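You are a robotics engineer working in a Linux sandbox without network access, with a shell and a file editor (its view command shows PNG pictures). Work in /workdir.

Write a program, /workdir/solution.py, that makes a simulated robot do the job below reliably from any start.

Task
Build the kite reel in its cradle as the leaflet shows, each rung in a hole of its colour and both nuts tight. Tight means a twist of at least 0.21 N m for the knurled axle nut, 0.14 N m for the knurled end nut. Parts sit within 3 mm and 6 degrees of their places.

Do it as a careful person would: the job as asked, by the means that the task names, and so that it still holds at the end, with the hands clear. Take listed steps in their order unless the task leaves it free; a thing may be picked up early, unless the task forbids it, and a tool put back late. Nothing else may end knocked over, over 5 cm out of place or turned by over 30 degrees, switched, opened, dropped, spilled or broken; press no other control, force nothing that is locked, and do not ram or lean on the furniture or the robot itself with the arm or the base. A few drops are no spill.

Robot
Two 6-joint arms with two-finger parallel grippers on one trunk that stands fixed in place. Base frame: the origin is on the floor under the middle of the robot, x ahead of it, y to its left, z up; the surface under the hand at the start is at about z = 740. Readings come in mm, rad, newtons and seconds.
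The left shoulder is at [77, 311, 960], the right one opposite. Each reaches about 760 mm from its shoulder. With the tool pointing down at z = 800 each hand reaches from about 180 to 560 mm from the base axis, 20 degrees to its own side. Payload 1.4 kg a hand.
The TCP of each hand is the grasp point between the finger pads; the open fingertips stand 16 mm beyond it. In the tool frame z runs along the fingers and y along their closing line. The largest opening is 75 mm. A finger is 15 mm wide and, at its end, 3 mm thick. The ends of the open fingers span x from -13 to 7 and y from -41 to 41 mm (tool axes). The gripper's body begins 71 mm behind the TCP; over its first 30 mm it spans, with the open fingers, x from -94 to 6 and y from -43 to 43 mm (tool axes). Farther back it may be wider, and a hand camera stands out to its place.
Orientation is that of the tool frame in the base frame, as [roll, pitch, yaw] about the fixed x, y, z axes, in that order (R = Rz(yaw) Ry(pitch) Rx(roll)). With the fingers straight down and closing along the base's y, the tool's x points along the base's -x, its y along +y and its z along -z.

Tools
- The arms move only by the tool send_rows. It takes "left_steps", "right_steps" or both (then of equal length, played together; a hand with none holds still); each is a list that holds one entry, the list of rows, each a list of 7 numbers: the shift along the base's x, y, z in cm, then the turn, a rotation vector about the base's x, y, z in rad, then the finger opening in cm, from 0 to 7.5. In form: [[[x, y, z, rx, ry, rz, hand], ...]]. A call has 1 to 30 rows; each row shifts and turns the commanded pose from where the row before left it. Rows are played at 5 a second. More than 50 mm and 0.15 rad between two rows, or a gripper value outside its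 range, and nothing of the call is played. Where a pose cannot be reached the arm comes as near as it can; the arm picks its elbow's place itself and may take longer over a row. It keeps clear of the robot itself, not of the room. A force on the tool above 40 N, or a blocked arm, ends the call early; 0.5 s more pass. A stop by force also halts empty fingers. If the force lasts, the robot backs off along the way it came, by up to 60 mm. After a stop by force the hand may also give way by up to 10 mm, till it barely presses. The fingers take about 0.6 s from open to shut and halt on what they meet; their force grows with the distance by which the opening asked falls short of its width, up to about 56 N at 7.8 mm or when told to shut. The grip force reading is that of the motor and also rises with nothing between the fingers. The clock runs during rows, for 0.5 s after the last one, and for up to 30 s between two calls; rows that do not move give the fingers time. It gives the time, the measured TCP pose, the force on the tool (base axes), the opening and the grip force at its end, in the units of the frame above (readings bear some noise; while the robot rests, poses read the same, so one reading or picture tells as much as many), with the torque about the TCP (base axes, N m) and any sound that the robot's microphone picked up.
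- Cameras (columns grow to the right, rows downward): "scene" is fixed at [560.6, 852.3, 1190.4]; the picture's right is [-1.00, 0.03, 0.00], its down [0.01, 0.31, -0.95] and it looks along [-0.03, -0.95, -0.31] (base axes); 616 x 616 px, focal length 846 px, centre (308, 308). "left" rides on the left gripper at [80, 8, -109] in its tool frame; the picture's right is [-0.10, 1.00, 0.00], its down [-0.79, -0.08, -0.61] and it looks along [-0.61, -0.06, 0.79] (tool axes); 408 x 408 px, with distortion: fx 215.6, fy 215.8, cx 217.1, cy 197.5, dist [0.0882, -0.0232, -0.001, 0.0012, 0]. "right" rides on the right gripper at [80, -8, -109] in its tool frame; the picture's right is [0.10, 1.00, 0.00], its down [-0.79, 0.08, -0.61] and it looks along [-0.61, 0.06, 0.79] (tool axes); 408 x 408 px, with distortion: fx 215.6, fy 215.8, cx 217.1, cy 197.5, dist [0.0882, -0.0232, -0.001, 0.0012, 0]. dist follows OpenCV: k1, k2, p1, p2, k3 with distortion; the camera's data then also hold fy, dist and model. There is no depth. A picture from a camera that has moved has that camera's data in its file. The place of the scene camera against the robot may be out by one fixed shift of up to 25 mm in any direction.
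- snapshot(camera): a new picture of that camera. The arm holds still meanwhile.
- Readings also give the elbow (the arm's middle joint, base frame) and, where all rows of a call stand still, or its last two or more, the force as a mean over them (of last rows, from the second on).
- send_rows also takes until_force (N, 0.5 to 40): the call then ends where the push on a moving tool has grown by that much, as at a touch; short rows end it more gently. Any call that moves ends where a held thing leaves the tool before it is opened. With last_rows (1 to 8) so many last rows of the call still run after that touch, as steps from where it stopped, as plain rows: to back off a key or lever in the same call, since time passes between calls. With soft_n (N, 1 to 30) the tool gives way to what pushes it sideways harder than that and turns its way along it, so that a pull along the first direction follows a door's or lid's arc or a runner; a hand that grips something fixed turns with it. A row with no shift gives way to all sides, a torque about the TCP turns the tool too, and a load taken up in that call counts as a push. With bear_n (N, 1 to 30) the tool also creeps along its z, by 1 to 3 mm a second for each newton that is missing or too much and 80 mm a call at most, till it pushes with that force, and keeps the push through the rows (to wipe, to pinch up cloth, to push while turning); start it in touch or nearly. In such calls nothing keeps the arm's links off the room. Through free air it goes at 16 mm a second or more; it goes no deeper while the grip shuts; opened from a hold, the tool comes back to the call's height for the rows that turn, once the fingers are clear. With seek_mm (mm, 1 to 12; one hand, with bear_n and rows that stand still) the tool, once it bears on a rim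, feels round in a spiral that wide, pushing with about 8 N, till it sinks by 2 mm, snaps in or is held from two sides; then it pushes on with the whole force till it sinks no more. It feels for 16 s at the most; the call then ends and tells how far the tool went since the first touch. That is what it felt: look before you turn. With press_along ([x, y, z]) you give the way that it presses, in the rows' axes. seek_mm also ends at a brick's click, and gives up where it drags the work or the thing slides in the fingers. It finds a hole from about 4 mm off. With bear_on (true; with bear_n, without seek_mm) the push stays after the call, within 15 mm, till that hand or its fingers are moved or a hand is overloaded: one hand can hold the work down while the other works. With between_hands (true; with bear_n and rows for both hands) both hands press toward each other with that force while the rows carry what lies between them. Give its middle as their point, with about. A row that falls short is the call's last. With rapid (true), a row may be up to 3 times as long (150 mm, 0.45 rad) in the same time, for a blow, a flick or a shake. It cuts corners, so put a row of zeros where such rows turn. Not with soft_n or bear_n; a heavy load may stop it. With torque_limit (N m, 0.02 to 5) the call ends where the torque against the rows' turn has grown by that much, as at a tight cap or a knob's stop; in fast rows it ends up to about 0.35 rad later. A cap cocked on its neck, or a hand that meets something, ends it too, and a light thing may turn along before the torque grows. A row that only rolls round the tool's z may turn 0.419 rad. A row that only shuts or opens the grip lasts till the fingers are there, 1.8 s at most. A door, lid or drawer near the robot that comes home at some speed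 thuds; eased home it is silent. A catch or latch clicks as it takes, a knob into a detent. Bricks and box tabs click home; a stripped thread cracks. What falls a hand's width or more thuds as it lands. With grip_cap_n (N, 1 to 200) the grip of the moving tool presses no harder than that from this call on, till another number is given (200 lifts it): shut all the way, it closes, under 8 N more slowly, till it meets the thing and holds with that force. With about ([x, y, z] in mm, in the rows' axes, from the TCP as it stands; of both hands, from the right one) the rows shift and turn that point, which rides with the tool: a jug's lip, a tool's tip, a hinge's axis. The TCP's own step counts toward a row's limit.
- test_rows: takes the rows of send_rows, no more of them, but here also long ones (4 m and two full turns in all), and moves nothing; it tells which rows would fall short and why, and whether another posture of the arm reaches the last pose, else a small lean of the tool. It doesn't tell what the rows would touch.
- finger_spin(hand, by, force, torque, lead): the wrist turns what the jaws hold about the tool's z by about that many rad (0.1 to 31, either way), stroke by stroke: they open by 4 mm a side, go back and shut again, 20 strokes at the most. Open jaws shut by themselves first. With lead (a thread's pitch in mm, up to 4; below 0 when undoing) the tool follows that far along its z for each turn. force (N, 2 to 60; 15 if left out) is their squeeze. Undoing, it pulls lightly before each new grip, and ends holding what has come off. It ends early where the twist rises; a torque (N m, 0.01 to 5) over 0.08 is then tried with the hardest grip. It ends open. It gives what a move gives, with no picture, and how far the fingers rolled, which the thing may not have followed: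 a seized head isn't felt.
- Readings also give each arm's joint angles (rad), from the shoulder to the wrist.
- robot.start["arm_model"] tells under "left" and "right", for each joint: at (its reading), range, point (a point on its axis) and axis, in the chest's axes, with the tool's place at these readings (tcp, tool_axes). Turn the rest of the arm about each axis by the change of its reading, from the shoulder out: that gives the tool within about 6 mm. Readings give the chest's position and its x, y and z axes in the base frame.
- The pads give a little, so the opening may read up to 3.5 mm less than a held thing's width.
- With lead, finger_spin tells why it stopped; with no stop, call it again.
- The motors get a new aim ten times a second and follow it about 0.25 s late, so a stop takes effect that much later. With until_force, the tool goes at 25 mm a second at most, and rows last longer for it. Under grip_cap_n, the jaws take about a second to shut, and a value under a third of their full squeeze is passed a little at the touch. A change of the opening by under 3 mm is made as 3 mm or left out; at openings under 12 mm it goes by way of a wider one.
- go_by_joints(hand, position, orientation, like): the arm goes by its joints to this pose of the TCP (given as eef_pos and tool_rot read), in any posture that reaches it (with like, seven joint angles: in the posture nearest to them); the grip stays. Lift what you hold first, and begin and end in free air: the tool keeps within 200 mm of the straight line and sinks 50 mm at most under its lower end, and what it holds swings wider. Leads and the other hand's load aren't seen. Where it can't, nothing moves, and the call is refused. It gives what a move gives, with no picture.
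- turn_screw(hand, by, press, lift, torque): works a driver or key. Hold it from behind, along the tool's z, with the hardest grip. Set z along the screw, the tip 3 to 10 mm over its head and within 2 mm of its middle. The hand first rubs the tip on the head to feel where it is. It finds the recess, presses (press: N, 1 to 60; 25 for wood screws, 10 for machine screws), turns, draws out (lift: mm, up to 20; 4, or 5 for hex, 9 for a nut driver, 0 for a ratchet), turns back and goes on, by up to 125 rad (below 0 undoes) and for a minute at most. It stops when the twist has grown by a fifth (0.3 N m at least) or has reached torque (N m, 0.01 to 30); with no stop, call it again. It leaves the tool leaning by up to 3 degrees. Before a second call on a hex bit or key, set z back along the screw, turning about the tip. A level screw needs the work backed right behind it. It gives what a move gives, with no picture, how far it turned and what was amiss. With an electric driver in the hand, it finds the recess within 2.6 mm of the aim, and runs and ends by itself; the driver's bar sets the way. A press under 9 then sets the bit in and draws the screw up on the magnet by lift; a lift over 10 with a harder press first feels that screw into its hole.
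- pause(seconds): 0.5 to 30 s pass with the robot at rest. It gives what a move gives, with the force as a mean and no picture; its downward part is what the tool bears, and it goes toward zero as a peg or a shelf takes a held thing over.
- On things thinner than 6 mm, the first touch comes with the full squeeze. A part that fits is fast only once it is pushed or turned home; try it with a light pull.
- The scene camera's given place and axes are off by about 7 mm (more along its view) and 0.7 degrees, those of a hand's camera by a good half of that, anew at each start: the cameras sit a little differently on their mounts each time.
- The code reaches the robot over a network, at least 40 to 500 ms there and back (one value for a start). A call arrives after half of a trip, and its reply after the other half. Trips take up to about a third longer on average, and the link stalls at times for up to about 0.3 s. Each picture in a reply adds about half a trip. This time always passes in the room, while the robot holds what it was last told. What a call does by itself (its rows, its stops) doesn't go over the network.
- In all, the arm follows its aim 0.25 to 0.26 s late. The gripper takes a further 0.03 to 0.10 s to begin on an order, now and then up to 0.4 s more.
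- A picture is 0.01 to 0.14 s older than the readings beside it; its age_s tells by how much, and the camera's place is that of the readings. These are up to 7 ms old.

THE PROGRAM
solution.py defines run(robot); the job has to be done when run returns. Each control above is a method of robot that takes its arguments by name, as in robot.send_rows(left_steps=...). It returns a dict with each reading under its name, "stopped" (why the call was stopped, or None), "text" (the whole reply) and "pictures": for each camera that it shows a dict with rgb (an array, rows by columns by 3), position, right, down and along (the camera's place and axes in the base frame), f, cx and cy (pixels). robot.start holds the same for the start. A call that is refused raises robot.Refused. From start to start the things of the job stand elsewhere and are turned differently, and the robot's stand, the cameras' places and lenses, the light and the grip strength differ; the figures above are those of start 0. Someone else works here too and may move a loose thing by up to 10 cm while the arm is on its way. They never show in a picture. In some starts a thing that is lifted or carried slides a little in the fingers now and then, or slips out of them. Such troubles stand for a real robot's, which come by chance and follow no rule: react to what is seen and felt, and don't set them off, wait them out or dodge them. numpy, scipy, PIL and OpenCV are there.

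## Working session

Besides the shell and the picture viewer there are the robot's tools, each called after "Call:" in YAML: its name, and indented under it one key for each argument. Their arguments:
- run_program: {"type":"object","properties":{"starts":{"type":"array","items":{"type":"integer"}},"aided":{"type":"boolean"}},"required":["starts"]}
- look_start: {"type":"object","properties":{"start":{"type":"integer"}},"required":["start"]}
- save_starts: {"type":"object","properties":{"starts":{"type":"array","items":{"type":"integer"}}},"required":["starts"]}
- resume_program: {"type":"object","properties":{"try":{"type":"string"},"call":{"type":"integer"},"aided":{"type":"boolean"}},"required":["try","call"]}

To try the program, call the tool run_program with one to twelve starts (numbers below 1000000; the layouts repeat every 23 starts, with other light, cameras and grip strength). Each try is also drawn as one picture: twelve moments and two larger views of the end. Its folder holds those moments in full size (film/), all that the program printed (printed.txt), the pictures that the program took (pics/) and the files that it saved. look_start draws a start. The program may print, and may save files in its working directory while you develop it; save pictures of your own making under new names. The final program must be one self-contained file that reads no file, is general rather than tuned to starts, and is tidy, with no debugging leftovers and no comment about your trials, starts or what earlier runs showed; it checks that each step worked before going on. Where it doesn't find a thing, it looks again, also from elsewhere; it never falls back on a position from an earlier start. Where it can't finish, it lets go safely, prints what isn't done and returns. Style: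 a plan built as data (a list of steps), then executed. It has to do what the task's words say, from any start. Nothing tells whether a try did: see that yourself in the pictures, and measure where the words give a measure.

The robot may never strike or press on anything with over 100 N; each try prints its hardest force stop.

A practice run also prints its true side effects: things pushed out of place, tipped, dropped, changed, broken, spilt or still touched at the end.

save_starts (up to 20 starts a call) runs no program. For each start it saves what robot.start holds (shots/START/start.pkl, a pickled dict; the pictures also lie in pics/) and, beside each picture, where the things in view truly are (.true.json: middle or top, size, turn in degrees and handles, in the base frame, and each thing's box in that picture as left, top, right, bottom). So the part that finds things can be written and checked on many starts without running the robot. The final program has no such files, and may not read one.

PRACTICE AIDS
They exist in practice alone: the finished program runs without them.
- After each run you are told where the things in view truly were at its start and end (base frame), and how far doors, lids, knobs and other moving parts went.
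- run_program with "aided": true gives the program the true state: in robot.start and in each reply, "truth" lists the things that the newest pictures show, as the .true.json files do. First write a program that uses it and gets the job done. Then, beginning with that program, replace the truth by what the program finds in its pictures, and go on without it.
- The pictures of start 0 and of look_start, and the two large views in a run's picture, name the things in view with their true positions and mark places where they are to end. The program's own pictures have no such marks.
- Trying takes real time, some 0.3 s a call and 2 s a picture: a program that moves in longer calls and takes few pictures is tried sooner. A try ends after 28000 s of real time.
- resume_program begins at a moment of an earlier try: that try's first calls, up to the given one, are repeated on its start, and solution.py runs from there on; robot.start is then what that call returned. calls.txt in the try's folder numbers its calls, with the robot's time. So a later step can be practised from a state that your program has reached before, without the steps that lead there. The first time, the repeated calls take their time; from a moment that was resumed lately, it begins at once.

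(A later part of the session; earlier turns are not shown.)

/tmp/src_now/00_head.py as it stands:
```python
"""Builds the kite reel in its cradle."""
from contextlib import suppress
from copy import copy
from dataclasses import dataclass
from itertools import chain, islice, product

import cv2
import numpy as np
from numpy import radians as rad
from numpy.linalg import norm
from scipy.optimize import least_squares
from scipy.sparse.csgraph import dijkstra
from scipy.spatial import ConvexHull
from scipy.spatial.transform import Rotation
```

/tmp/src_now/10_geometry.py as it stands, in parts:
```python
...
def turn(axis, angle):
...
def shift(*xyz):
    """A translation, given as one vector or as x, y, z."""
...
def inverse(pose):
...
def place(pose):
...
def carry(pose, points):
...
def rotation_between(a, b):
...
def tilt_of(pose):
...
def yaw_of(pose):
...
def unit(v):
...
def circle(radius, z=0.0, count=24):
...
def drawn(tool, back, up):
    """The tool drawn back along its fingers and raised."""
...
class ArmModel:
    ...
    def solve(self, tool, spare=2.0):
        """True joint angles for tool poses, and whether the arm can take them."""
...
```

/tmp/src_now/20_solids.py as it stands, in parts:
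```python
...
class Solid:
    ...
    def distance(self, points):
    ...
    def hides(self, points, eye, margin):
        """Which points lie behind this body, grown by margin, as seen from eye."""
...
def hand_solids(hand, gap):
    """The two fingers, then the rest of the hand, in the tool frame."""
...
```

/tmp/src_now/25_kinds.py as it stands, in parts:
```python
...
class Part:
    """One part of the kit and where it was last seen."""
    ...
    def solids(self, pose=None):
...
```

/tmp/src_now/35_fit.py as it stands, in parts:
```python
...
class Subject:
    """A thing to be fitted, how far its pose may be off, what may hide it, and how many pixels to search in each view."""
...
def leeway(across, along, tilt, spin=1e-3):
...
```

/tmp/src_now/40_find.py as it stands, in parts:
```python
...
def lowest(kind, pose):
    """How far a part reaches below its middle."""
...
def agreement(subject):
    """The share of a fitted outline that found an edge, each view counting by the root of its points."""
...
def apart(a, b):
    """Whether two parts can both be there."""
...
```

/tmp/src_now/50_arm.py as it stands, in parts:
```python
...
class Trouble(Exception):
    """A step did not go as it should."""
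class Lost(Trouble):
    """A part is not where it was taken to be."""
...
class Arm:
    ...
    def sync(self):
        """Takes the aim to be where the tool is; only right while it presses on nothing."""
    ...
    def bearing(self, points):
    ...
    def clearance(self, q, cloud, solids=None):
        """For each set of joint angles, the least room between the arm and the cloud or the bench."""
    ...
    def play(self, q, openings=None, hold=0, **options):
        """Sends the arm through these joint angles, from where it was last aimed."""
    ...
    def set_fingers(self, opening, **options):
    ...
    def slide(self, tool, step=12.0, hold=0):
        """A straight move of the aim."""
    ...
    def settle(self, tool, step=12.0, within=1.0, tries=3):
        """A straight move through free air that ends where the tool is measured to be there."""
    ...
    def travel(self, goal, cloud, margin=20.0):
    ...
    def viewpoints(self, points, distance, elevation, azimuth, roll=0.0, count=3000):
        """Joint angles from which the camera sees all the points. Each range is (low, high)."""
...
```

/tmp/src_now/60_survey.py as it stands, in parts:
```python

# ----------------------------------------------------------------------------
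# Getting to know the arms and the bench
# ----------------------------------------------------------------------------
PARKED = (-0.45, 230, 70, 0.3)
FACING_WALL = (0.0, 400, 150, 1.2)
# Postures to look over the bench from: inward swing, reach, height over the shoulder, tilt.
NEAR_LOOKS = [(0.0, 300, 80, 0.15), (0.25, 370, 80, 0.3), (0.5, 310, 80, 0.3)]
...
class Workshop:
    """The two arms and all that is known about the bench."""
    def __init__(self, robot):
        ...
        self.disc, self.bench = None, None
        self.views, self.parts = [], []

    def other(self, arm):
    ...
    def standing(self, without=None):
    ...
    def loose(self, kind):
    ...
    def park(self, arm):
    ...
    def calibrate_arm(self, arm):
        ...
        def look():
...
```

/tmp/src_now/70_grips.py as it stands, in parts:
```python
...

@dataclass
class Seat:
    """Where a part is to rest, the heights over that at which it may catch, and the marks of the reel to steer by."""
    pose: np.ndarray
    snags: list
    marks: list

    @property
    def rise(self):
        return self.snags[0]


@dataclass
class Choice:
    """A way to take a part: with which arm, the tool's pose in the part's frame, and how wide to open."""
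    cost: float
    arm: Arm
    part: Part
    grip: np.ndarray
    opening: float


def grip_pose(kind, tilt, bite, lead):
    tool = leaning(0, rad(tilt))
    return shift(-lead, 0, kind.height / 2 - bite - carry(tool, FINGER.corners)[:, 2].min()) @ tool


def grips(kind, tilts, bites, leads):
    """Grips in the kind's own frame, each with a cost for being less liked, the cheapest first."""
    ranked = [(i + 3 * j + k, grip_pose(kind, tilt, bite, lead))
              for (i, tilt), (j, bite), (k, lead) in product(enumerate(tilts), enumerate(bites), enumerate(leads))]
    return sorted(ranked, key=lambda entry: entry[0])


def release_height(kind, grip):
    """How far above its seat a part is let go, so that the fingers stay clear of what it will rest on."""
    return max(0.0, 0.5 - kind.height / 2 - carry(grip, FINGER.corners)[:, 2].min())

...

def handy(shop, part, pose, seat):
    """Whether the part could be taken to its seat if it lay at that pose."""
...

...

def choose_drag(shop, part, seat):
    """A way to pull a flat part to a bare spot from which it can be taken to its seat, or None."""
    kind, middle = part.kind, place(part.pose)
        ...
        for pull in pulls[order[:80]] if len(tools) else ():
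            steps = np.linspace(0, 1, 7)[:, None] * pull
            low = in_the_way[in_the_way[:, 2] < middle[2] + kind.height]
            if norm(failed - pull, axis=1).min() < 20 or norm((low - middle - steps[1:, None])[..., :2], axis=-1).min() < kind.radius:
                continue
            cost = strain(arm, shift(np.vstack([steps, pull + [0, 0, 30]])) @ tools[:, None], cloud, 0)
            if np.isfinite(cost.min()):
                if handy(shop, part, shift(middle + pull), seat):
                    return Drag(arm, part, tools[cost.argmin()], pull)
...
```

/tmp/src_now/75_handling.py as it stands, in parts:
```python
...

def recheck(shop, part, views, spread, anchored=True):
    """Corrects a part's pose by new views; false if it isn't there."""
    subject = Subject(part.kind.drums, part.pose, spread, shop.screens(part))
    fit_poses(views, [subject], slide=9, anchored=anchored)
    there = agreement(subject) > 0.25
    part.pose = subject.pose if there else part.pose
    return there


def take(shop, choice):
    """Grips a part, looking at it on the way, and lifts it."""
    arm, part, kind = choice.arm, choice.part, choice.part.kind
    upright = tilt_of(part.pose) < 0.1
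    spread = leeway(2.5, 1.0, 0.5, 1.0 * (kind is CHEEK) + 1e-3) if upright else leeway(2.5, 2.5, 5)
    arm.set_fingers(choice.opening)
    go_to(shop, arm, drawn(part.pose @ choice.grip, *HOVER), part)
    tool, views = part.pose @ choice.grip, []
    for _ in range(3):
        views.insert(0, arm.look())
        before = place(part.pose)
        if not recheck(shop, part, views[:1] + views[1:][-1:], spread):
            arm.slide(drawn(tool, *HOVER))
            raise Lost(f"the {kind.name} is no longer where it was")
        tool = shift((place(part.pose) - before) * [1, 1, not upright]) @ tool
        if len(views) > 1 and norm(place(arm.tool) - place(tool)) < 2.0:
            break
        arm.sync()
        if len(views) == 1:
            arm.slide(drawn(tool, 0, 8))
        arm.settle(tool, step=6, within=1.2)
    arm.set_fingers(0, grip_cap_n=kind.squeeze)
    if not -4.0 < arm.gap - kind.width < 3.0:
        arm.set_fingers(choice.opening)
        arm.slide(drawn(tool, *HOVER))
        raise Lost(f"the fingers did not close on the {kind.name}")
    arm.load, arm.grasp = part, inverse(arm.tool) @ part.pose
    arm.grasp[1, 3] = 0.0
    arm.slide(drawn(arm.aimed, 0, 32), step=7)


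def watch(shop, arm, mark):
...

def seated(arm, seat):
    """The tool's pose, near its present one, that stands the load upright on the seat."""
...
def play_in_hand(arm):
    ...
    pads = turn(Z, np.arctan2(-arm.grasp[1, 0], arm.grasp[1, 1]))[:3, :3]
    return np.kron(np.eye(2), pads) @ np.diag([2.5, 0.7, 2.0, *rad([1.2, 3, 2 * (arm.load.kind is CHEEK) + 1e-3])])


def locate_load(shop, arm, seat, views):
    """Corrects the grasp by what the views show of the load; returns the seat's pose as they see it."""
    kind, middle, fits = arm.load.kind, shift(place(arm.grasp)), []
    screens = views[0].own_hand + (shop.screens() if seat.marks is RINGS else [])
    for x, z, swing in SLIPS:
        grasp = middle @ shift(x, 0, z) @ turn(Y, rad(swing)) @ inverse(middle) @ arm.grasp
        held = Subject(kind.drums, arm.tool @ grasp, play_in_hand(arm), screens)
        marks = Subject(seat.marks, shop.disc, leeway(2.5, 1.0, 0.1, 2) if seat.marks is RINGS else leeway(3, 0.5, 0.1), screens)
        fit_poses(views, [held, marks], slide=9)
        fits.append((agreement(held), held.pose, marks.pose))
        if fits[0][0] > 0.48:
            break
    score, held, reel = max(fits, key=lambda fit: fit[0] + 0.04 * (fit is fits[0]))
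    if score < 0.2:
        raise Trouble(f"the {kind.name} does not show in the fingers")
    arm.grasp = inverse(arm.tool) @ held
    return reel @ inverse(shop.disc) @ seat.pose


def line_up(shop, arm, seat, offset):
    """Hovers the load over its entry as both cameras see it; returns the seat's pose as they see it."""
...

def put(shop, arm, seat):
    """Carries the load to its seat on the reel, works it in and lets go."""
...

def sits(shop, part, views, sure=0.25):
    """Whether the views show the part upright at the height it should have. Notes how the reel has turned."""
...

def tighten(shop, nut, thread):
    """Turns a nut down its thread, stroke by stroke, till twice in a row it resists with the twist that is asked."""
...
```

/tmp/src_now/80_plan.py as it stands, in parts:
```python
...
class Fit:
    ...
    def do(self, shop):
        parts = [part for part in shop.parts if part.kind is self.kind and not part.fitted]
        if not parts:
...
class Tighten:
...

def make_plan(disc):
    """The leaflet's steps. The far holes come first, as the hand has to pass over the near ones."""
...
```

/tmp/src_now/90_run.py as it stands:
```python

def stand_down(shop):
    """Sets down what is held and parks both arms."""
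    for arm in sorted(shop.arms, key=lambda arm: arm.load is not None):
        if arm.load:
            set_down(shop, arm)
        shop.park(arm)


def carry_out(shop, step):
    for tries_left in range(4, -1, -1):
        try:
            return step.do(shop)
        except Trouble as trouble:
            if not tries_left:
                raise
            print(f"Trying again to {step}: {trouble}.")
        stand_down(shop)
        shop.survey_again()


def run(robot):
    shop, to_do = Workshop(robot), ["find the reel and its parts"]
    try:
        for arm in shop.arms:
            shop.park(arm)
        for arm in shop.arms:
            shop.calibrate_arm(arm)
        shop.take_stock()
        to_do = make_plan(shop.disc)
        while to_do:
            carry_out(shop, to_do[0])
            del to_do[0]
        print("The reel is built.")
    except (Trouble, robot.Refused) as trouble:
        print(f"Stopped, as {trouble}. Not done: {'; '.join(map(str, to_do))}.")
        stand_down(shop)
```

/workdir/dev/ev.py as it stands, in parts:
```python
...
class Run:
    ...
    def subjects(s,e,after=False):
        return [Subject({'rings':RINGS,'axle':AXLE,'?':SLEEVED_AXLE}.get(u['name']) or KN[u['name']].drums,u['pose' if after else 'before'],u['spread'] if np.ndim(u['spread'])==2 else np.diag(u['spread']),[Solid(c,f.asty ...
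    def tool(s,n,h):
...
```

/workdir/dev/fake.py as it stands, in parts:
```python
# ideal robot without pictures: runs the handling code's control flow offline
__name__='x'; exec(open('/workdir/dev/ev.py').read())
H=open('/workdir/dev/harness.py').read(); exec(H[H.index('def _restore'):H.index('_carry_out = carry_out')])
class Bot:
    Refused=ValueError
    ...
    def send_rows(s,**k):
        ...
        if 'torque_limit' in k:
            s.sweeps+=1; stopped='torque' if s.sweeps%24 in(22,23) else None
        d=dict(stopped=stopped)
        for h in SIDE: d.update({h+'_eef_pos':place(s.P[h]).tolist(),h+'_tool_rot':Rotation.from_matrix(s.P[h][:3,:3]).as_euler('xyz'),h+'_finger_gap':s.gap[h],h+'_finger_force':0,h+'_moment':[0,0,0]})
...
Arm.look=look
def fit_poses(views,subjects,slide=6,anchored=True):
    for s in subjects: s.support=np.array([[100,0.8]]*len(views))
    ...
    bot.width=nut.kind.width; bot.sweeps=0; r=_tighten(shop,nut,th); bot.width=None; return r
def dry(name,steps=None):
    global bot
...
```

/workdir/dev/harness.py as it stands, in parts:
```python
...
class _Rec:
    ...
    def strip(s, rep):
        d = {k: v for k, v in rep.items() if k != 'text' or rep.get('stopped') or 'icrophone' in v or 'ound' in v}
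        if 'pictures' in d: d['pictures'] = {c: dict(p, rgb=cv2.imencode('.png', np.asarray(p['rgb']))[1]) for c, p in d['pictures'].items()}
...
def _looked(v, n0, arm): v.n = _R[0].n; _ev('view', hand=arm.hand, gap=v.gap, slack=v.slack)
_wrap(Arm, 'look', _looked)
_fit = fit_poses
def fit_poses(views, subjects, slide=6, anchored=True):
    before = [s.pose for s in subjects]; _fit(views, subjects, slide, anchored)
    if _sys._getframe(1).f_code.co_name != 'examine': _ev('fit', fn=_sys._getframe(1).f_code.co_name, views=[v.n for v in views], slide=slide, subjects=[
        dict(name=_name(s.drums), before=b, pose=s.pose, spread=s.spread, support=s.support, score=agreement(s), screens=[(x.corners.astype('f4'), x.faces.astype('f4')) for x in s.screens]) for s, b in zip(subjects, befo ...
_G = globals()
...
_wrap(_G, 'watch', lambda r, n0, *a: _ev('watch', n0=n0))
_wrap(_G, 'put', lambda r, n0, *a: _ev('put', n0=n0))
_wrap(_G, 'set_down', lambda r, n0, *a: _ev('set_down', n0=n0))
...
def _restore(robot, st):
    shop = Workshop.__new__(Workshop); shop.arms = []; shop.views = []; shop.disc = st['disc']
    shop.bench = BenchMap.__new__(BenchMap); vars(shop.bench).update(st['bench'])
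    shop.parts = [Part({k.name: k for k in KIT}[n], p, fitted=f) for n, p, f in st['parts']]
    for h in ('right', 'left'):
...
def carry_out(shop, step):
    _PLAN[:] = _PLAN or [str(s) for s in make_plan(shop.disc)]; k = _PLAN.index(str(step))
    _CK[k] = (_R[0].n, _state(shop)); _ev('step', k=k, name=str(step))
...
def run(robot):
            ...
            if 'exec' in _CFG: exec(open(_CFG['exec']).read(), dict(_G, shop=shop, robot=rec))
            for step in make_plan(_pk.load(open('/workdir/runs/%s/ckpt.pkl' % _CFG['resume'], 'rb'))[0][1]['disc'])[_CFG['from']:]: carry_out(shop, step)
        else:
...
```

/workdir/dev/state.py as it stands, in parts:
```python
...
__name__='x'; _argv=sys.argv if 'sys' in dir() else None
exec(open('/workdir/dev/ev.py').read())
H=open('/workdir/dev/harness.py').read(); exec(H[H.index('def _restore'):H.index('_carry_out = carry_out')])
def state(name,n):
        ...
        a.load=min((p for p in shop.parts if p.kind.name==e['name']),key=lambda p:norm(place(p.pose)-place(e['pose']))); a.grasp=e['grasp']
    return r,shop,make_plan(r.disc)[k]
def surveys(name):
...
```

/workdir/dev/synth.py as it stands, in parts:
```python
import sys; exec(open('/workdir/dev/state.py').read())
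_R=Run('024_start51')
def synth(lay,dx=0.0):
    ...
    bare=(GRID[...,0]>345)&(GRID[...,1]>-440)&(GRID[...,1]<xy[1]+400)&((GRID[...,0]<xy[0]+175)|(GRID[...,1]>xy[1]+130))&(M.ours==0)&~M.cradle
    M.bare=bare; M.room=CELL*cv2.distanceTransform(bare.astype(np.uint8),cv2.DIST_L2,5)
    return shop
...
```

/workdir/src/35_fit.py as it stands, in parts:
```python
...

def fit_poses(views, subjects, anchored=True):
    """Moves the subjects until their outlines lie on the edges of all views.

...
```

```bash
cd /workdir; cat > /tmp/e.py <<'E'
import sys; sys.path.insert(0,'/workdir/tools')
from ed import *
f='/workdir/src/75_handling.py'
cut(f,'def recheck(','def seated(','''def recheck(shop, part, views, spread, anchored=True):
    """Corrects a part's pose by new views; false if it doesn't show there."""
    subject = Subject(part.kind.drums, part.pose, spread, shop.screens(part), (9,))
    fit_poses(views, [subject], anchored)
    there = agreement(subject) > 0.25
    part.pose = subject.pose if there else part.pose
    return there


def follow(shop, part, tool, views):
    """The tool's pose, shifted as far as the views correct the part's; None if they don't show it."""
    before, upright = place(part.pose), tilt_of(part.pose) < 0.1
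    spread = leeway(2.5, 1.0, 0.5, 1.0 * (part.kind is CHEEK) + 1e-3) if upright else leeway(2.5, 2.5, 5)
    return shift((place(part.pose) - before) * [1, 1, not upright]) @ tool if recheck(shop, part, views, spread) else None


def hover_over(shop, arm, part, tool):
    """Brings the hand near a part and looks; returns the view and the tool's corrected pose.

    A part that doesn't show is lost, unless other views have found it there again since."""
    shop.park(shop.other(arm))
    go_to(shop, arm, drawn(tool, *HOVER), part)
    view = arm.look()
    seen = follow(shop, part, tool, [view])
    if seen is None and not any(norm(spot - place(part.pose)) < 4 for spot in shop.unseen):
        shop.unseen.append(place(part.pose))
        raise Lost(f"the {part.kind.name} is no longer where it was")
    return view, tool if seen is None else seen


def take(shop, choice):
    """Grips a part, looking at it on the way, and lifts it."""
    arm, part, kind = choice.arm, choice.part, choice.part.kind
    arm.set_fingers(choice.opening)
    first, tool = hover_over(shop, arm, part, part.pose @ choice.grip)
    arm.sync()
    arm.slide(drawn(tool, 0, 8))
    for _ in range(2):
        arm.settle(tool, step=6, within=1.2)
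        tool = follow(shop, part, tool, [arm.look(), first])
        if tool is None or norm(place(arm.tool) - place(tool)) < 2.0:
            break
    arm.set_fingers(0, grip_cap_n=kind.squeeze)
    if not -4.0 < arm.gap - kind.width < 3.0:
        arm.set_fingers(choice.opening)
        arm.slide(drawn(arm.aimed, *HOVER))
        raise Lost(f"the fingers did not close on the {kind.name}")
    part.pose = part.pose @ turn(X, np.pi * (choice.grip[2, 2] > 0))
    arm.load, arm.grasp = part, inverse(arm.tool) @ part.pose
    arm.grasp[1, 3] = 0.0
    arm.slide(drawn(arm.aimed, 0, 32), step=7)


def drag(shop, way):
    """Presses the shut fingertips on a flat part and pulls it along."""
    arm, part = way.arm, way.part
    arm.set_fingers(0)
    tool = hover_over(shop, arm, part, way.tool)[1]
    arm.settle(drawn(tool, 0, 6))
    arm.slide(drawn(tool, 0, -5), step=4)
    part.pose = shift(way.pull) @ part.pose
    arm.slide(shift(way.pull) @ arm.aimed, step=6, hold=1)
    arm.slide(drawn(arm.aimed, 0, 35), hold=1)


def watch(shop, arm, mark):
    """Brings the other arm's camera to see the load and the mark under it, across this arm's line of sight."""
    watcher, kind = shop.other(arm), arm.load.kind
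    skin = kind.skin[kind.skin[:, 2] < 25 - kind.height / 2]
    rim = carry(arm.tool @ arm.grasp, skin[norm(skin[:, :2], axis=1) > 0.55 * min(kind.drums[0].radius, 16)][::5])
    below = mark + circle(6, count=6)
    middle = (mark + place(arm.tool @ arm.grasp)) / 2
    watcher.set_fingers(0)
    q = watcher.viewpoints(middle + np.r_[np.eye(3), -np.eye(3)] * max(35, kind.radius), (160, 340),
                           rad([10, 48 if kind is CHEEK else 35]), watcher.bearing(mark) + rad([-70, 70]), roll=0.3, count=9000)
    eyes = place(watcher.model.tool(q) @ watcher.model.mount)
    screens = [solid.at(arm.tool) for solid in hand_solids(arm.hand, arm.gap)] + shop.screens()[:-1]
    screens = [solid for solid in screens if solid.distance(mark) < 150]
    seen = [1 - np.mean([np.any([solid.hides(eyes, point, 1.0) for solid in screens], 0) for point in points], 0) for points in (rim, below)]
    rays, own = unit((eyes - mark) * [1, 1, 0]), unit((place(arm.tool @ arm.model.mount) - mark) * [1, 1, 0])
    merit = seen[0] * (seen[1] + 0.1) * np.abs(np.cross(rays, own)[:, 2]) / norm(eyes - mark, axis=1)
    merit *= np.minimum(unit(eyes - mark)[:, 2], 0.55) if kind is CHEEK else 1
    cloud = shop.cloud(watcher)
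    for batch in np.array_split(q[np.argsort(-merit)], len(q) // 100 + 1) if len(q) else ():
        free = batch[watcher.clearance(batch, cloud) > 27]
        if len(free):
            return watcher.travel(free[0], cloud)
    raise Trouble(f"the {watcher.hand} camera finds no place to watch from")


''')
sub(f,"np.diag([2.5, 0.7, 2.0,","np.diag([2.5, 0.35, 2.0,")
cut(f,'def locate_load(','def line_up(','''def locate_load(shop, arm, seat, views):
    """Corrects the grasp by what the views show of the load; returns the seat's pose as they see it."""
    kind, middle, fits = arm.load.kind, place(arm.grasp), []
    screens, thin = views[0].own_hand + (shop.screens() if seat.marks is RINGS else []), kind.height < 6
    for x, z, swing in SLIPS[:5] if thin else SLIPS:
        grasp = shift(middle * [1, 0, 1] + [x, 0, z]) @ turn(Y, rad(swing)) @ shift(-middle) @ arm.grasp
        held = Subject(kind.drums, arm.tool @ grasp, play_in_hand(arm), screens, (0 if thin else 9, 9))
        marks = Subject(seat.marks, shop.disc, leeway(2.5, 1.0, 0.1, 2) if seat.marks is RINGS else leeway(3, 0.5, 0.1), screens, (9,))
        fit_poses(views, [held, marks])
        fits.append((agreement(held), held.pose, marks.pose))
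        if fits[0][0] > 0.48:
            break
    score, held, reel = max(fits, key=lambda fit: fit[0] + 0.1 * (fit is fits[0]))
    if score < 0.2:
        raise Trouble(f"the {kind.name} does not show in the fingers")
    arm.grasp = inverse(arm.tool) @ held
    return reel @ inverse(shop.disc) @ seat.pose


''')
cut(f,'def put(','def sits(','''def insert(shop, arm, seat, tool):
    """Carries the load to its seat with the tool turned that way and works it in; returns its pose there."""
    kind = arm.load.kind
    hover = drawn(tool, 0, seat.rise + CLEAR_OF_ENTRY - release_height(kind, inverse(arm.grasp)))
    go_to(shop, arm, drawn(hover, 0, 10 if arm.model.solve(drawn(hover, 0, 10))[1] else 3))
    arm.slide(hover, step=4, hold=1)
    watch(shop, arm, place(seat.pose) + [0, 0, seat.rise - kind.height / 2])
    for offset in np.vstack([np.zeros((2, 3)), circle(1.3, count=3)]):
        pose = line_up(shop, arm, seat, offset)
        release = release_height(kind, inverse(arm.grasp))
        upright, snags = drawn(seated(arm, pose), 0, release), np.subtract(seat.snags, release)
        for aside, spin in zip([np.zeros(3), *circle(1.2, count=5)[[0, 2, 4, 1, 3]]], rad([0, 1.5, -1.5, 3, -3, 0])):
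            goal = shift(aside) @ pose @ turn(Z, spin) @ inverse(pose) @ upright
            left = work_in(arm, goal, snags)
            if is_home(shop, arm, seat, left, release):
                return seat.pose @ turn(Z, rotation_between(seat.pose, pose)[2])
            if left > snags[0] - 16:
                break
            arm.slide(drawn(goal, 0, left + 9), step=5)
        arm.slide(drawn(goal, 0, snags[0] + CLEAR_OF_ENTRY + 2), step=7, hold=1)
    raise Trouble(f"the {kind.name} does not go in")


def withdraw(arm, seat):
    """Draws a load that is on its way into the seat straight up and out."""
    away = place(arm.tool @ arm.grasp) - place(seat.pose)
    if norm(away[:2]) < 12 and away[2] < seat.rise + CLEAR_OF_ENTRY:
        arm.slide(drawn(arm.aimed, 0, seat.rise + CLEAR_OF_ENTRY + 2 - away[2]), step=7, hold=1)


def put(shop, arm, seat):
    """Puts the load in its seat and lets go. Where that fails, the hand comes again with another heading."""
    kind, steps = arm.load.kind, np.arange(len(HEADINGS))
    shunned = np.where(steps % (len(steps) // kind.turns) > 0, np.inf, 0)
    for _ in range(3):
        tools, cost = seating_costs(arm, kind, inverse(arm.grasp), seat, shop.cloud(arm))
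        best = (cost + shunned).argmin()
        if np.isinf(cost + shunned).all():
            break
        try:
            pose = insert(shop, arm, seat, tools[best])
        except Lost:
            raise
        except Trouble as trouble:
            print(f"Backing off, as {trouble}.")
        else:
            return let_go(arm, pose)
        withdraw(arm, seat)
        shop.park(shop.other(arm))
        shunned += np.maximum(20 - 3 * np.abs((steps - best + 36) % 72 - 36), 0)
    raise Trouble(f"the {kind.name} cannot be seated from this grip")


''')
cut(f,'def tighten(',None,'''def wring(arm, nut, stroke, thread, firm):
    """Grips a nut anew and turns it, quickly over the whole stroke or firmly and slowly; true if it resists."""
    way = arm.model.solve(nut.pose @ stroke)[0]
    back = way[np.abs(way - arm.aim).sum(1).argmin()::-1]
    arm.play([arm.aim, *back, way[0]], [nut.kind.width + 11] * (len(back) + 1) + [0], grip_cap_n=thread.squeeze * (1 if firm else 0.66))
    if abs(arm.gap - nut.kind.width) > 4:
        raise Lost(f"the fingers did not close on the {nut.kind.name}")
    angles = STROKE_STEP * (np.arange(1, 21) / 4 if firm else np.arange(1, len(stroke)))
    sunk = np.minimum(thread.pitch * angles / (2 * np.pi), max(nut.pose[2, 3] - DISC_TOP - thread.height, 0))
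    tools = shift(0, 0, -sunk) @ nut.pose @ turn(Z, -angles) @ stroke[0]
    nut.pose = shift(0, 0, -sunk[-1]) @ nut.pose
    try:
        arm.play(arm.model.solve(tools)[0], torque_limit=thread.twist * (1 if firm else 0.72))
    except Stopped as stop:
        return "torque" in str(stop)
    return False


def tighten(shop, nut, thread):
    """Turns a nut down its thread till it resists three strokes in a row, the last two with the full twist."""
    floor = DISC_TOP + thread.height
    arm, stroke = choose_strokes(shop, nut, max(nut.pose[2, 3] - floor, 0))
    if arm is None:
        raise Trouble(f"no arm can turn the {nut.kind.name}")
    arm.set_fingers(nut.kind.width + 11)
    centre_on(shop, arm, nut, stroke)
    turns = (1.2 * max(nut.pose[2, 3] - floor, 0) + 1.5) / thread.pitch
    resisted, strokes_left = 0, 2 * np.pi * turns / (STROKE_STEP * (len(stroke) - 1))
    try:
        while resisted < 3 and strokes_left > -4:
            firm = resisted > 0 or strokes_left <= 0
            resisted = resisted + 1 if wring(arm, nut, stroke, thread, firm) else 0
            strokes_left -= (resisted == 0) * (0.4 if firm else 1)
    finally:
        arm.set_fingers(nut.kind.width + 11)
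        arm.sync()
        arm.slide(drawn(arm.tool, *HOVER), hold=1)
    nut.pose[2, 3] = floor
    return resisted == 3 and sits(shop, nut, [arm.look()])


def bare_spots(shop, arm, radius):
    """Bare spots of the bench for a part of that radius, the near and roomy ones first, all some way apart."""
    spots, room = GRID[::3, ::3].reshape(-1, 3) * [1, 1, 0] + [0, 0, BENCH], shop.bench.room(shop.standing())[::3, ::3].ravel()
    out = norm((spots - place(arm.model.base))[:, :2], axis=1)
    remote = norm(spots - place(arm.tool), axis=1) + 3 * np.maximum(radius + 35 - room, 0) + 3 * np.maximum(out - 620, 0)
    remote[(room < radius + 8) | (norm((spots - place(shop.disc))[:, :2], axis=1) > 400)] = np.inf
    while np.isfinite(remote.min()):
        spot = spots[remote.argmin()]
        yield spot
        remote[norm(spots - spot, axis=1) < 30] = np.inf


def set_down(shop, arm, suits=None):
    """Puts the load back, or else on a bare spot that suits: a rung on its side, other parts upright."""
    part, kind, cloud = arm.load, arm.load.kind, shop.cloud(arm)
    stance = turn(Y, np.pi / 2 * (kind in RUNGS.values())) @ turn(Z, np.pi - yaw_of(inverse(arm.grasp)))
    grip = stance @ inverse(arm.grasp)
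    drop = max(0, 2.5 - lowest(kind, stance) - carry(grip, np.vstack([s.corners for s in arm.solids()[:2]]))[:, 2].min())
    spots = ((spot + [0, 0, lowest(kind, stance)], drop) for spot in islice(bare_spots(shop, arm, max(kind.radius, lowest(kind, turn(Y, np.pi / 2) @ stance))), 25))
    if suits is None and kind not in RUNGS.values() and tilt_of(part.pose) < 0.1:
        spots = chain([(place(part.pose), 1.0)], spots)
    for spot, drop in spots:
        tools = shift(spot + [0, 0, drop]) @ HEADINGS @ grip
        cost = strain(arm, way_down(tools, 10), cloud, kind.width + 12)
        tool, pose = tools[cost.argmin()], shift(spot) @ HEADINGS[cost.argmin()] @ stance
        if np.isfinite(cost.min()) and (suits is None or suits(pose)):
            go_to(shop, arm, drawn(tool, 0, 20))
            arm.settle(drawn(tool, 0, 10))
            lower(arm, tool, [4])
            return let_go(arm, pose)
    raise Trouble(f"there is no room to set the {kind.name} down")


def bring_near(shop, part, suits):
    """Carries or drags a part to a pose that suits, if there is a way."""
    choice = choose(shop, [part])
    way = choose_drag(shop, part, suits) if choice is None and part.kind.height < 20 else None
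    if choice:
        take(shop, choice)
        set_down(shop, choice.arm, suits)
    elif way:
        drag(shop, way)
    if choice or way:
        shop.find_again(part)
''')
f='/workdir/src/70_grips.py'
sub(f,'def choose_drag(shop, part, seat):\n    """A way to pull a flat part to a bare spot from which it can be taken to its seat, or None."""','def choose_drag(shop, part, suits):\n    """A way to pull a flat part to a bare spot that suits, or None."""')
sub(f,'if handy(shop, part, shift(middle + pull), seat):','if suits(shift(middle + pull)):')
sub(f,'def handy(shop, part, pose, seat):','def handy(shop, part, seat, pose):')
sub('/workdir/src/00_head.py','from dataclasses import dataclass\n','from dataclasses import dataclass\nfrom functools import partial\n')
sub('/workdir/src/60_survey.py','self.views, self.parts = [], []','self.views, self.parts, self.unseen = [], [], []')
f='/workdir/src/80_plan.py'
cut(f,'        parts = [part for part in shop.parts if part.kind is self.kind and not part.fitted]','        try:\n            put(','''        if not shop.loose(self.kind):
            raise Lost(f"no {self.kind.name} is to be seen")
        seat, part = self.seat(shop.disc), shop.loose(self.kind)[0]
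        choice = choose(shop, shop.loose(self.kind), seat)
        if choice is None:
            bring_near(shop, part, partial(handy, shop, part, seat))
            choice = choose(shop, shop.loose(self.kind), seat)
        if choice is None:
            raise Trouble(f"no arm can bring the {self.kind.name} to its place")
        arm, part = choice.arm, choice.part
        take(shop, choice)
''')
cut(f,'def make_plan(',None,'''@dataclass
class Gather:
    """Brings parts nearer while the reel is still low, where they would be out of reach at their turn."""
    fits: list

    def __str__(self):
        return "gather the far parts"

    def do(self, shop):
        for k, fit in enumerate(self.fits):
            later = copy(shop)
            later.parts = [part for part in shop.parts if all(part.kind is not done.kind for done in self.fits[:k])]
            later.parts += [Part(done.kind, done.seat(shop.disc).pose, True) for done in self.fits[:k]]
            for part in shop.loose(fit.kind) if fit.hole is None else ():
                suits = partial(handy, later, part, fit.seat(shop.disc))
                if not suits(part.pose):
                    bring_near(shop, part, suits)


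def make_plan(disc):
    """The leaflet's steps. The far holes come first, as the hand has to pass over the near ones."""
    holes = np.argsort(-carry(disc, HOLES)[:, 0])
    steps = [
        Fit(HUB, 25.0),
        *(Fit(RUNGS[HOLE_COLOURS[hole]], 24.3, hole) for hole in holes),
        Fit(CHEEK, 61.0),
        Fit(STEEL, 74.3),
        Fit(AXLE_NUT, 90.3),
        Tighten(AXLE_NUT, 83.3, pitch=1.25, twist=0.27, squeeze=50),
        Fit(GUARD, 92.8),
        Fit(SLEEVE, 130.3),
        Fit(NYLON, 167.3),
        Fit(END_NUT, 186.3),
        Tighten(END_NUT, 180.3, pitch=1.0, twist=0.185, squeeze=42),
    ]
    return [Gather([step for step in steps if isinstance(step, Fit)]), *steps]
''')
open('/workdir/src/90_run.py','w').write('''

def stand_down(shop):
    """Sets down what is held and parks both arms."""
    for arm in sorted(shop.arms, key=lambda arm: arm.load is not None):
        if arm.load:
            set_down(shop, arm)
        shop.park(arm)


def carry_out(shop, step):
    """Does a step; after trouble it clears the hands, looks over the bench anew and tries again."""
    for attempt in range(ATTEMPTS):
        try:
            if attempt:
                stand_down(shop)
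                shop.survey_again()
            return step.do(shop)
        except Trouble as trouble:
            print(f"Could not {step} yet: {trouble}.")
    if not isinstance(step, Gather):
        raise Trouble(f"{ATTEMPTS} tries to {step} failed")
    stand_down(shop)


def run(robot):
    shop, to_do = Workshop(robot), ["find the reel and its parts"]
    try:
        for arm in shop.arms:
            shop.park(arm)
        for arm in shop.arms:
            shop.calibrate_arm(arm)
        shop.take_stock()
        to_do = make_plan(shop.disc)
        while to_do:
            carry_out(shop, to_do[0])
            del to_do[0]
        print("The reel is built.")
    except Exception as trouble:
        print(f"Stopped: {trouble}. Not done: {'; '.join(map(str, to_do))}.")
        with suppress(Trouble, robot.Refused):
            stand_down(shop)
''')
sub('/workdir/src/80_plan.py','''# ----------------------------------------------------------------------------
@dataclass
class Fit:''','''# ----------------------------------------------------------------------------
ATTEMPTS = 5


@dataclass
class Fit:''')

f='/workdir/dev/harness.py'
sub(f,"or 'icrophone' in v or 'ound' in v}","or 'icrophone' in v or 'ound' in v or 'out of reach' in v}")
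sub(f,"def fit_poses(views, subjects, slide=6, anchored=True):\n    before = [s.pose for s in subjects]; _fit(views, subjects, slide, anchored)","def fit_poses(views, subjects, anchored=True):\n    before = [s.pose for s in subjects]; _fit(views, subjects, anchored)")
sub(f,"slide=slide, subjects","anchored=anchored, subjects")
sub(f,"spread=s.spread, support","spread=s.spread, search=s.search, support")
sub(f,"_wrap(_G, 'put',","_wrap(_G, 'drag', lambda r, n0, shop, w: _ev('drag', n0=n0, tool=w.tool, pull=w.pull, name=w.part.kind.name, hand=w.arm.hand))\n_wrap(_G, 'insert', lambda r, n0, *a: _ev('insert', n0=n0))\n_wrap(_G, 'bring_near', lambda r, n0, shop, part, s: _ev('bring', n0=n0, name=part.kind.name))\n_wrap(Workshop, 'find_again', lambda r, n0, shop, part: _ev('found', n0=n0, was=part.pose, parts=[(p.kind.name, p.pose) for p in shop.loose(part.kind)]))\n_wrap(_G, 'put',")
sub(f,"shop.views = []; shop.disc","shop.views = []; shop.unseen = []; shop.disc")
sub(f,"vars(shop.bench).update(st['bench'])","vars(shop.bench).update(st['bench'])\n    if 'room' in st['bench']: shop.bench.bare = vars(shop.bench).pop('room') > 0")
sub(f,"k = _PLAN.index(str(step))","k = _PLAN.index(str(step)) - 1")
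sub(f,"[_CFG['from']:]: carry_out","[_CFG['from'] + 1:]: carry_out")
sub(f,"_wrap(Arm, 'look', _looked)","_wrap(Arm, 'look', _looked)\n_print = print\ndef print(*a):\n    _print(*a)\n    if _R[0]: _ev('print', text=' '.join(map(str, a)))")
f='/workdir/dev/fake.py'
sub(f,"def fit_poses(views,subjects,slide=6,anchored=True):","def fit_poses(views,subjects,anchored=True):")
sub(f,"d=dict(stopped=stopped)","d=dict(stopped=stopped,text='')")
sub(f,"s.sweeps%24 in(22,23)","s.sweeps>20")
cut(f,"def dry(",None,'''Workshop.find_again=lambda shop,part: [shop.park(a) for a in shop.arms]
_drag=drag
def drag(shop,w): print('   drag',w.part.kind.name,w.arm.hand,w.pull.round()); _drag(shop,w)
_sd=set_down
def set_down(shop,arm,suits=None):
    a=place(arm.load.pose); p=_sd(shop,arm,suits); print('   relay',p.kind.name,arm.hand,a.round(),place(p.pose).round())
def reading(shop):
    d={}
    for a in shop.arms: d.update({a.hand+'_eef_pos':place(a.read).tolist(),a.hand+'_tool_rot':Rotation.from_matrix(a.read[:3,:3]).as_euler('xyz'),a.hand+'_finger_gap':a.gap})
    return d
def dry(shop,label='',only=None):
    global bot
    bot=Bot(reading(shop)); bot.pics=0; out=[]; t0=time.time()
    for a in shop.arms: a.robot=bot
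    for k,step in enumerate(make_plan(shop.disc),-1):
        t,n=bot.t,bot.n
        if only is None or k in only:
            try: step.do(shop); out.append('%d:%d'%(k,bot.n-n)); continue
            except Trouble as e:
                out.append('%d:!%s'%(k,e))
                for a in shop.arms: a.load=None
                bot.width=None
        if isinstance(step,Fit):
            p=shop.loose(step.kind)[0]; p.fitted=True; p.pose=step.seat(shop.disc).pose
        if isinstance(step,Tighten): next(p for p in shop.parts if p.kind is step.kind).pose[2,3]=DISC_TOP+step.height
    print(label,' '.join(out),'total %.0f s %d calls %d pics cpu %.0f'%(bot.t,bot.n,bot.pics,time.time()-t0),flush=True); return shop
if __file__.endswith('fake.py'):
    only=eval(sys.argv[1])
    for a in sys.argv[2:]:
        lay,dx=(a.split(',')+['0'])[:2]; dry(synth(int(lay),float(dx)),a,only)
''')
sub(f,"__name__='x'; exec(open('/workdir/dev/ev.py').read())\nH=open('/workdir/dev/harness.py').read(); exec(H[H.index('def _restore'):H.index('_carry_out = carry_out')])\n","exec(open('/workdir/dev/synth.py').read())\n")
sub('/workdir/dev/synth.py',"M.bare=bare; M.room=CELL*cv2.distanceTransform(bare.astype(np.uint8),cv2.DIST_L2,5)","M.bare=bare")
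sub('/workdir/dev/state.py',"make_plan(r.disc)[k]","make_plan(r.disc)[k+1]")
sub('/workdir/dev/ev.py',"for c,f in u['screens']]) for u","for c,f in u['screens']],u.get('search',(9,))) for u")
E
python /tmp/e.py && sh tools/build.sh && (timeout 550 python dev/fake.py None 5 & timeout 550 python dev/fake.py '[-1,9,10,11,13,14,15,16]' 2 17 20; wait)
```

```text
2053 solution.py
5 -1:0 0:29 1:20 2:19 3:21 4:19 5:19 6:20 7:20 8:21 9:27 10:24 11:23 12:55 13:23 14:22 15:19 16:17 17:55 total 1177 s 453 calls 114 pics cpu 44
   relay rubber sleeve right [750. -96. 775.] [ 620. -232.  775.]
2 -1:12 9:27 10:24 11:23 13:!no arm can bring the finger guard to its place 14:22 15:18 16:17 total 322 s 143 calls 40 pics cpu 52
17 -1:0 9:27 10:24 11:!no arm can bring the axle nut to its place 13:!no arm can bring the finger guard to its place 14:23 15:18 16:17 total 248 s 109 calls 32 pics cpu 16
20 -1:0 9:27 10:24 11:23 13:!no arm can bring the finger guard to its place 14:23 15:18 16:17 total 297 s 132 calls 38 pics cpu 25
```

```bash
cd /workdir; cat > /tmp/d.py <<'E'
exec(open('/workdir/dev/synth.py').read())
def draw(shop,label):
    M=shop.bench; im=np.zeros(GRID.shape[:2]+(3,),np.uint8); im[M.bare]=(90,90,90); im[M.ours>0]=(130,90,50); im[M.cradle]=(60,60,130)
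    k=3; im=Image.fromarray(im).resize((im.shape[1]*k,im.shape[0]*k),0); d=ImageDraw.Draw(im)
    P=lambda p:((p[1]+520)/CELL*k,(p[0]-200)/CELL*k)
    for p in shop.parts:
        x,y=P(place(p.pose)); r=p.kind.radius/CELL*k; d.ellipse([x-r,y-r,x+r,y+r],outline='yellow'); d.text((x,y),p.kind.name[:5] if 'rung' not in p.kind.name else '')
    for a in shop.arms:
        x,y=P(place(a.model.base))
        for R in (680,750): r=R/CELL*k; d.ellipse([x-r,y-r,x+r,y+r],outline='cyan')
    d.text((5,5),label); return im.crop((0,60,800,563))
ims=[]
for lay,kind in [(2,GUARD),(17,GUARD),(20,GUARD),(17,AXLE_NUT),(14,GUARD),(18,GUARD)]:
    shop=synth(lay); part,seat=advance(shop,kind); middle=place(part.pose); ims.append(draw(shop,'%d %s'%(lay,kind.name)))
    for arm in shop.arms:
        cloud, outward = shop.cloud(arm, part), unit((middle - place(arm.model.base)) * [1, 1, 0])
        tools = touching(arm, middle + [0, 0, kind.drums[0].high] - 0.2 * kind.radius * outward)
        ways=np.stack([tools, drawn(tools, 0, 8), drawn(tools, *HOVER)], -3)
        q,ok=arm.model.solve(ways); cost = strain(arm, ways, cloud, 0)
        c=arm.clearance(q[ok.all(1),0],cloud,hand_solids(arm.hand,0)) if ok.all(1).any() else [0]
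        print(lay,kind.name,arm.hand,middle,'r %.0f'%norm((middle-place(arm.model.base))[:2]),'reachable',ok.all(1).sum(),'clear',np.isfinite(cost).sum(),'best room %.1f'%max(c))
sheet(ims,2)
E
python /tmp/d.py
```

```text
2 finger guard right [753.  61. 757.] r 781 reachable 0 clear 0 best room 0.0
2 finger guard left [753.  61. 757.] r 733 reachable 267 clear 133 best room 10.6
17 finger guard right [751.  50. 757.] r 775 reachable 0 clear 0 best room 0.0
17 finger guard left [751.  50. 757.] r 735 reachable 251 clear 41 best room 9.2
20 finger guard right [795. 166. 757.] r 870 reachable 0 clear 0 best room 0.0
20 finger guard left [795. 166. 757.] r 747 reachable 158 clear 59 best room 10.5
17 axle nut right [764. -73. 747.] r 740 reachable 200 clear 0 best room -18.9
17 axle nut left [764. -73. 747.] r 797 reachable 0 clear 0 best room 0.0
14 finger guard right [771. 157. 757.] r 845 reachable 0 clear 0 best room 0.0
14 finger guard left [771. 157. 757.] r 725 reachable 339 clear 135 best room 10.9
18 finger guard right [679.  62. 757.] r 717 reachable 412 clear 13 best room 9.8
18 finger guard left [679.  62. 757.] r 663 reachable 855 clear 394 best room 10.9
```

View /tmp/m.png

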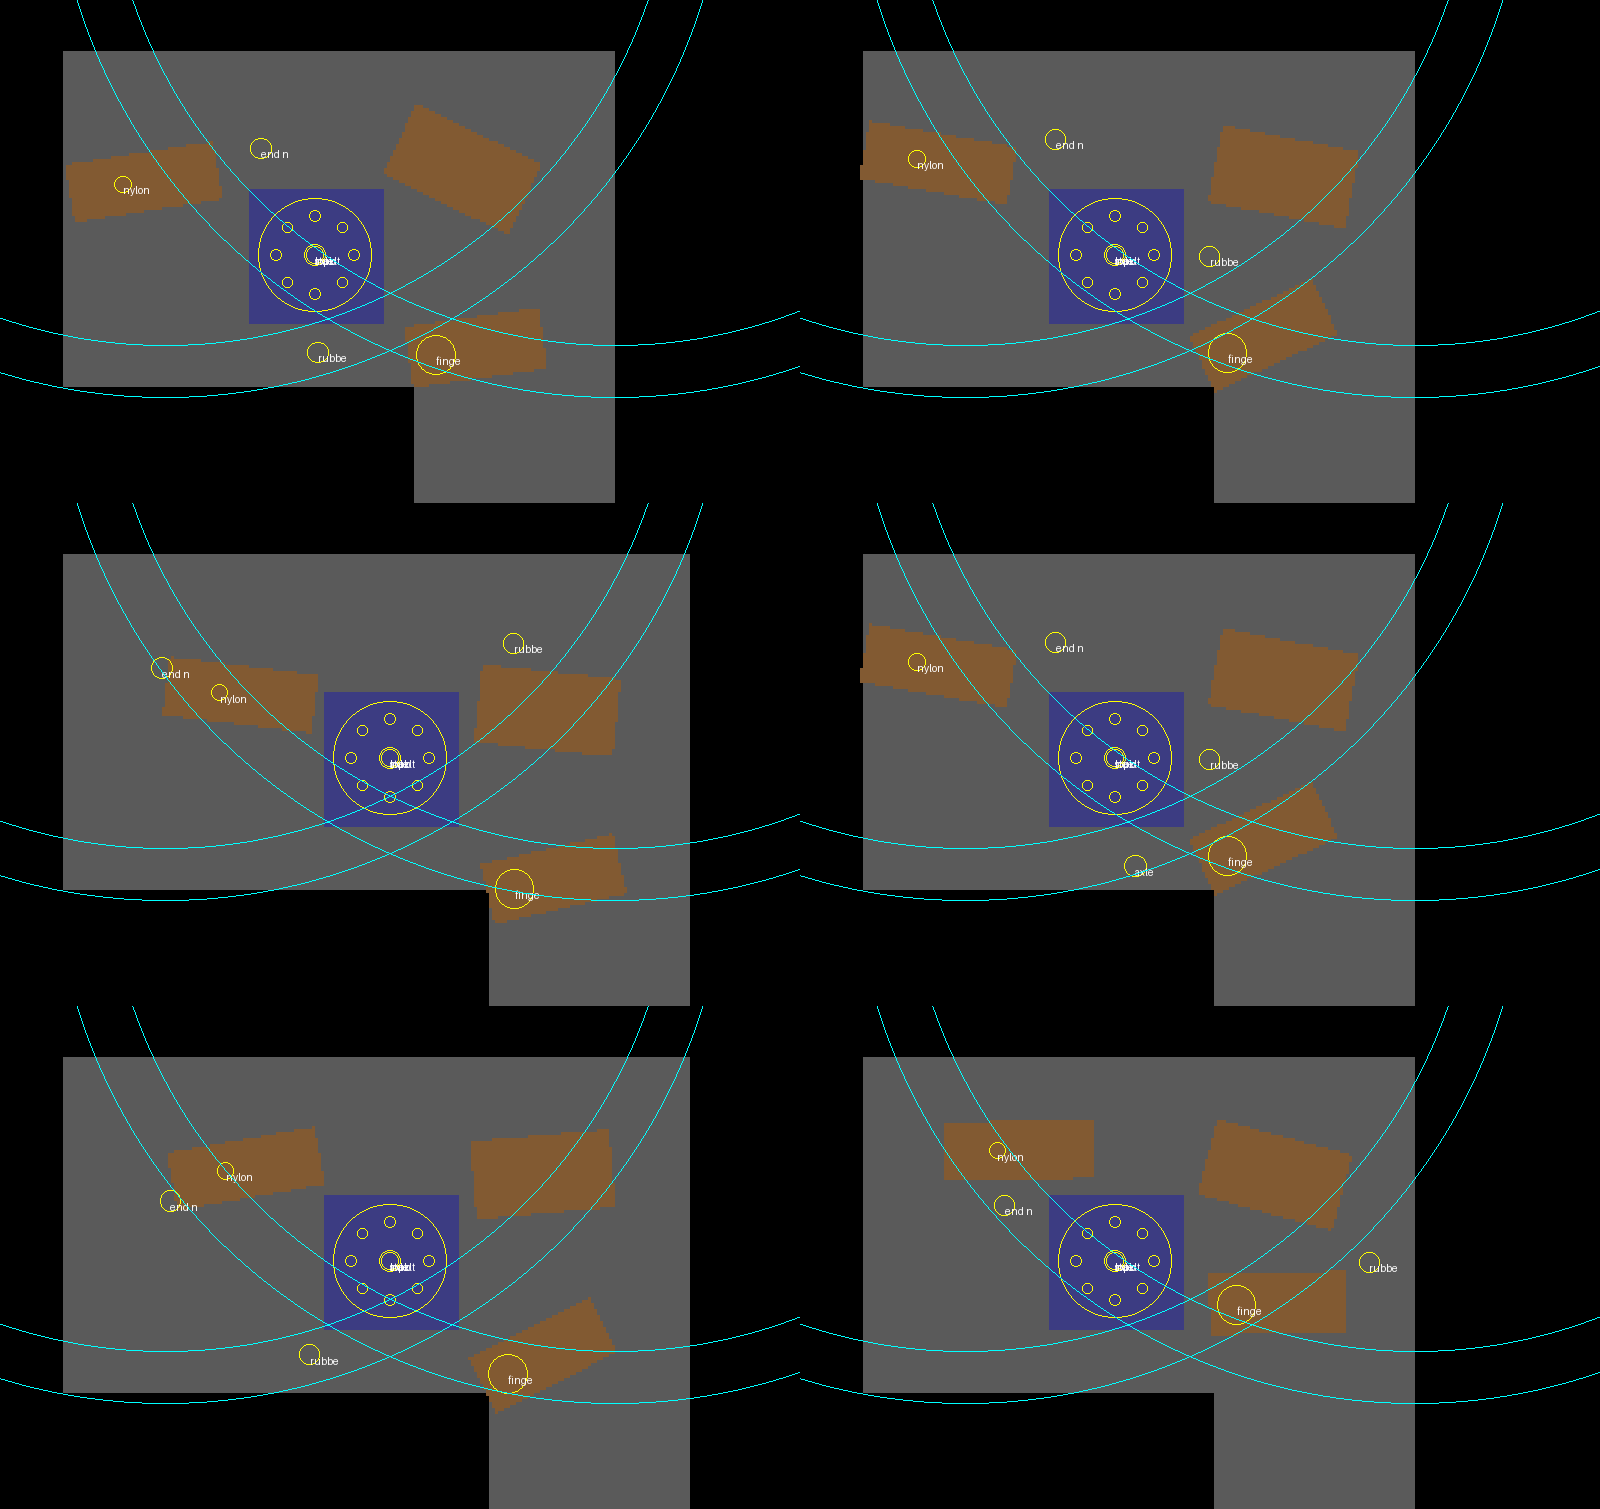

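```bash
cd /workdir; cat > /tmp/d.py <<'E'
exec(open('/workdir/dev/state.py').read())
ims=[]
for nm in ['024_start51','024_start58','024_start59','024_start61']:
    r=Run(nm)
    e=[e for e in r.ev if e['what']=='fit' and e['subjects'][0]['name']=='finger guard'][0]
    v=r.view(e['views'][0]); ims.append(crop(v,np.array([204,204]),204,(),500,nm))
sheet(ims,2)
E
python /tmp/d.py
```

```text
(no output)
```

View /tmp/m.png

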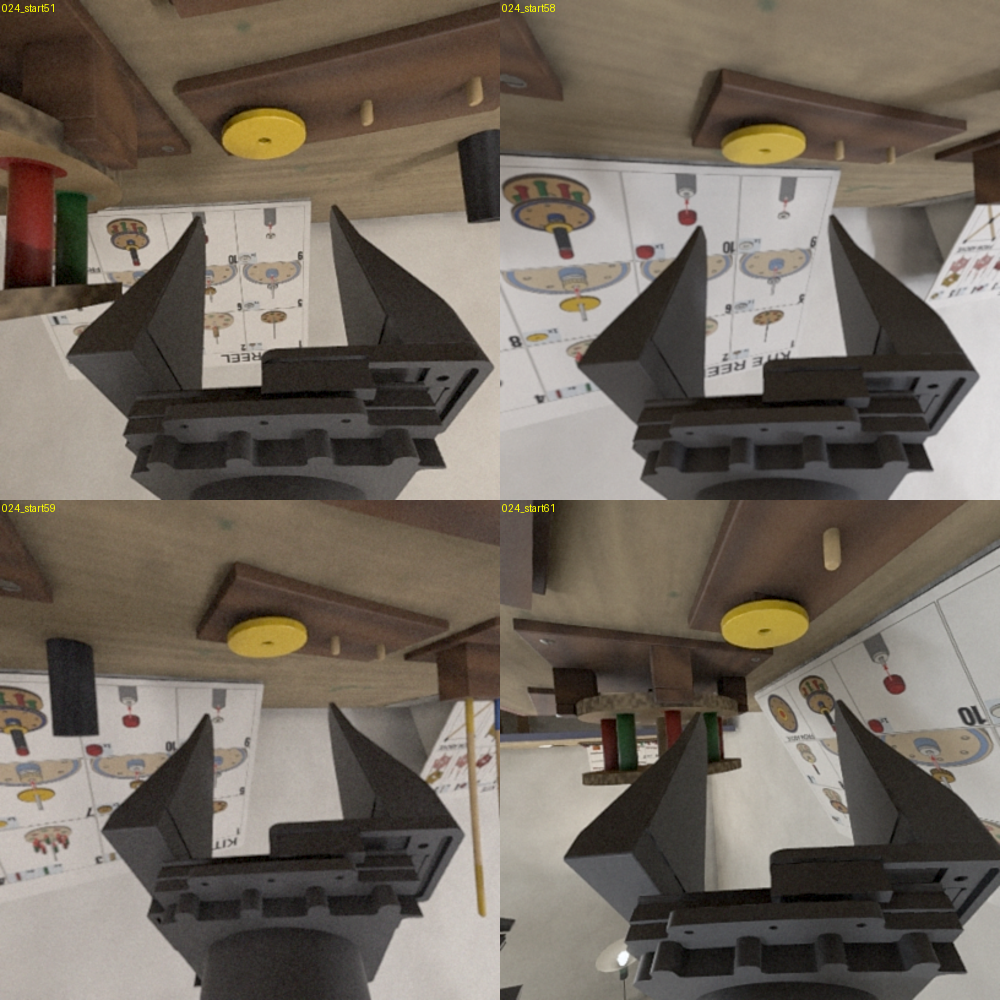

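```bash
cd /workdir; cat > /tmp/e.py <<'E'
import sys; sys.path.insert(0,'/workdir/tools')
from ed import *
f='/workdir/src/70_grips.py'
sub(f,"steps = np.linspace(0, 1, 7)[:, None] * pull\n","steps = np.linspace(0, 1, 7)[:, None] * pull * [1, 1, 0]\n")
sub(f,"np.vstack([steps, pull + [0, 0, 30]])","np.vstack([steps, pull, pull + [0, 0, 30]])")
sub('/workdir/src/75_handling.py',"arm.slide(drawn(tool, 0, -5), step=4)","arm.slide(drawn(tool, 0, -7), step=4)")
E
python /tmp/e.py; cat > /tmp/d.py <<'E'
exec(open('/workdir/dev/synth.py').read())
for lay,kind in [(2,GUARD),(17,GUARD),(20,GUARD)]:
    shop=synth(lay); part,seat=advance(shop,kind); middle=place(part.pose); log=[]
    def suits(p):
        r=handy(shop,part,seat,p); log.append(((place(p)-middle).round().tolist(),r)); return r
    t=time.time(); w=choose_drag(shop,part,suits); print(lay,w and w.pull,log,time.time()-t)
E
python /tmp/d.py
```

```text
2 None [([-73.0, -5.0, -14.0], False), ([-73.0, -29.0, -14.0], False), ([-97.0, 31.0, -14.0], False), ([-97.0, -41.0, -14.0], False), ([-97.0, 55.0, -14.0], False)] 9.73308801651001
17 None [] 4.735214471817017
20 None [([-67.0, -38.0, -14.0], False)] 14.868262529373169
```

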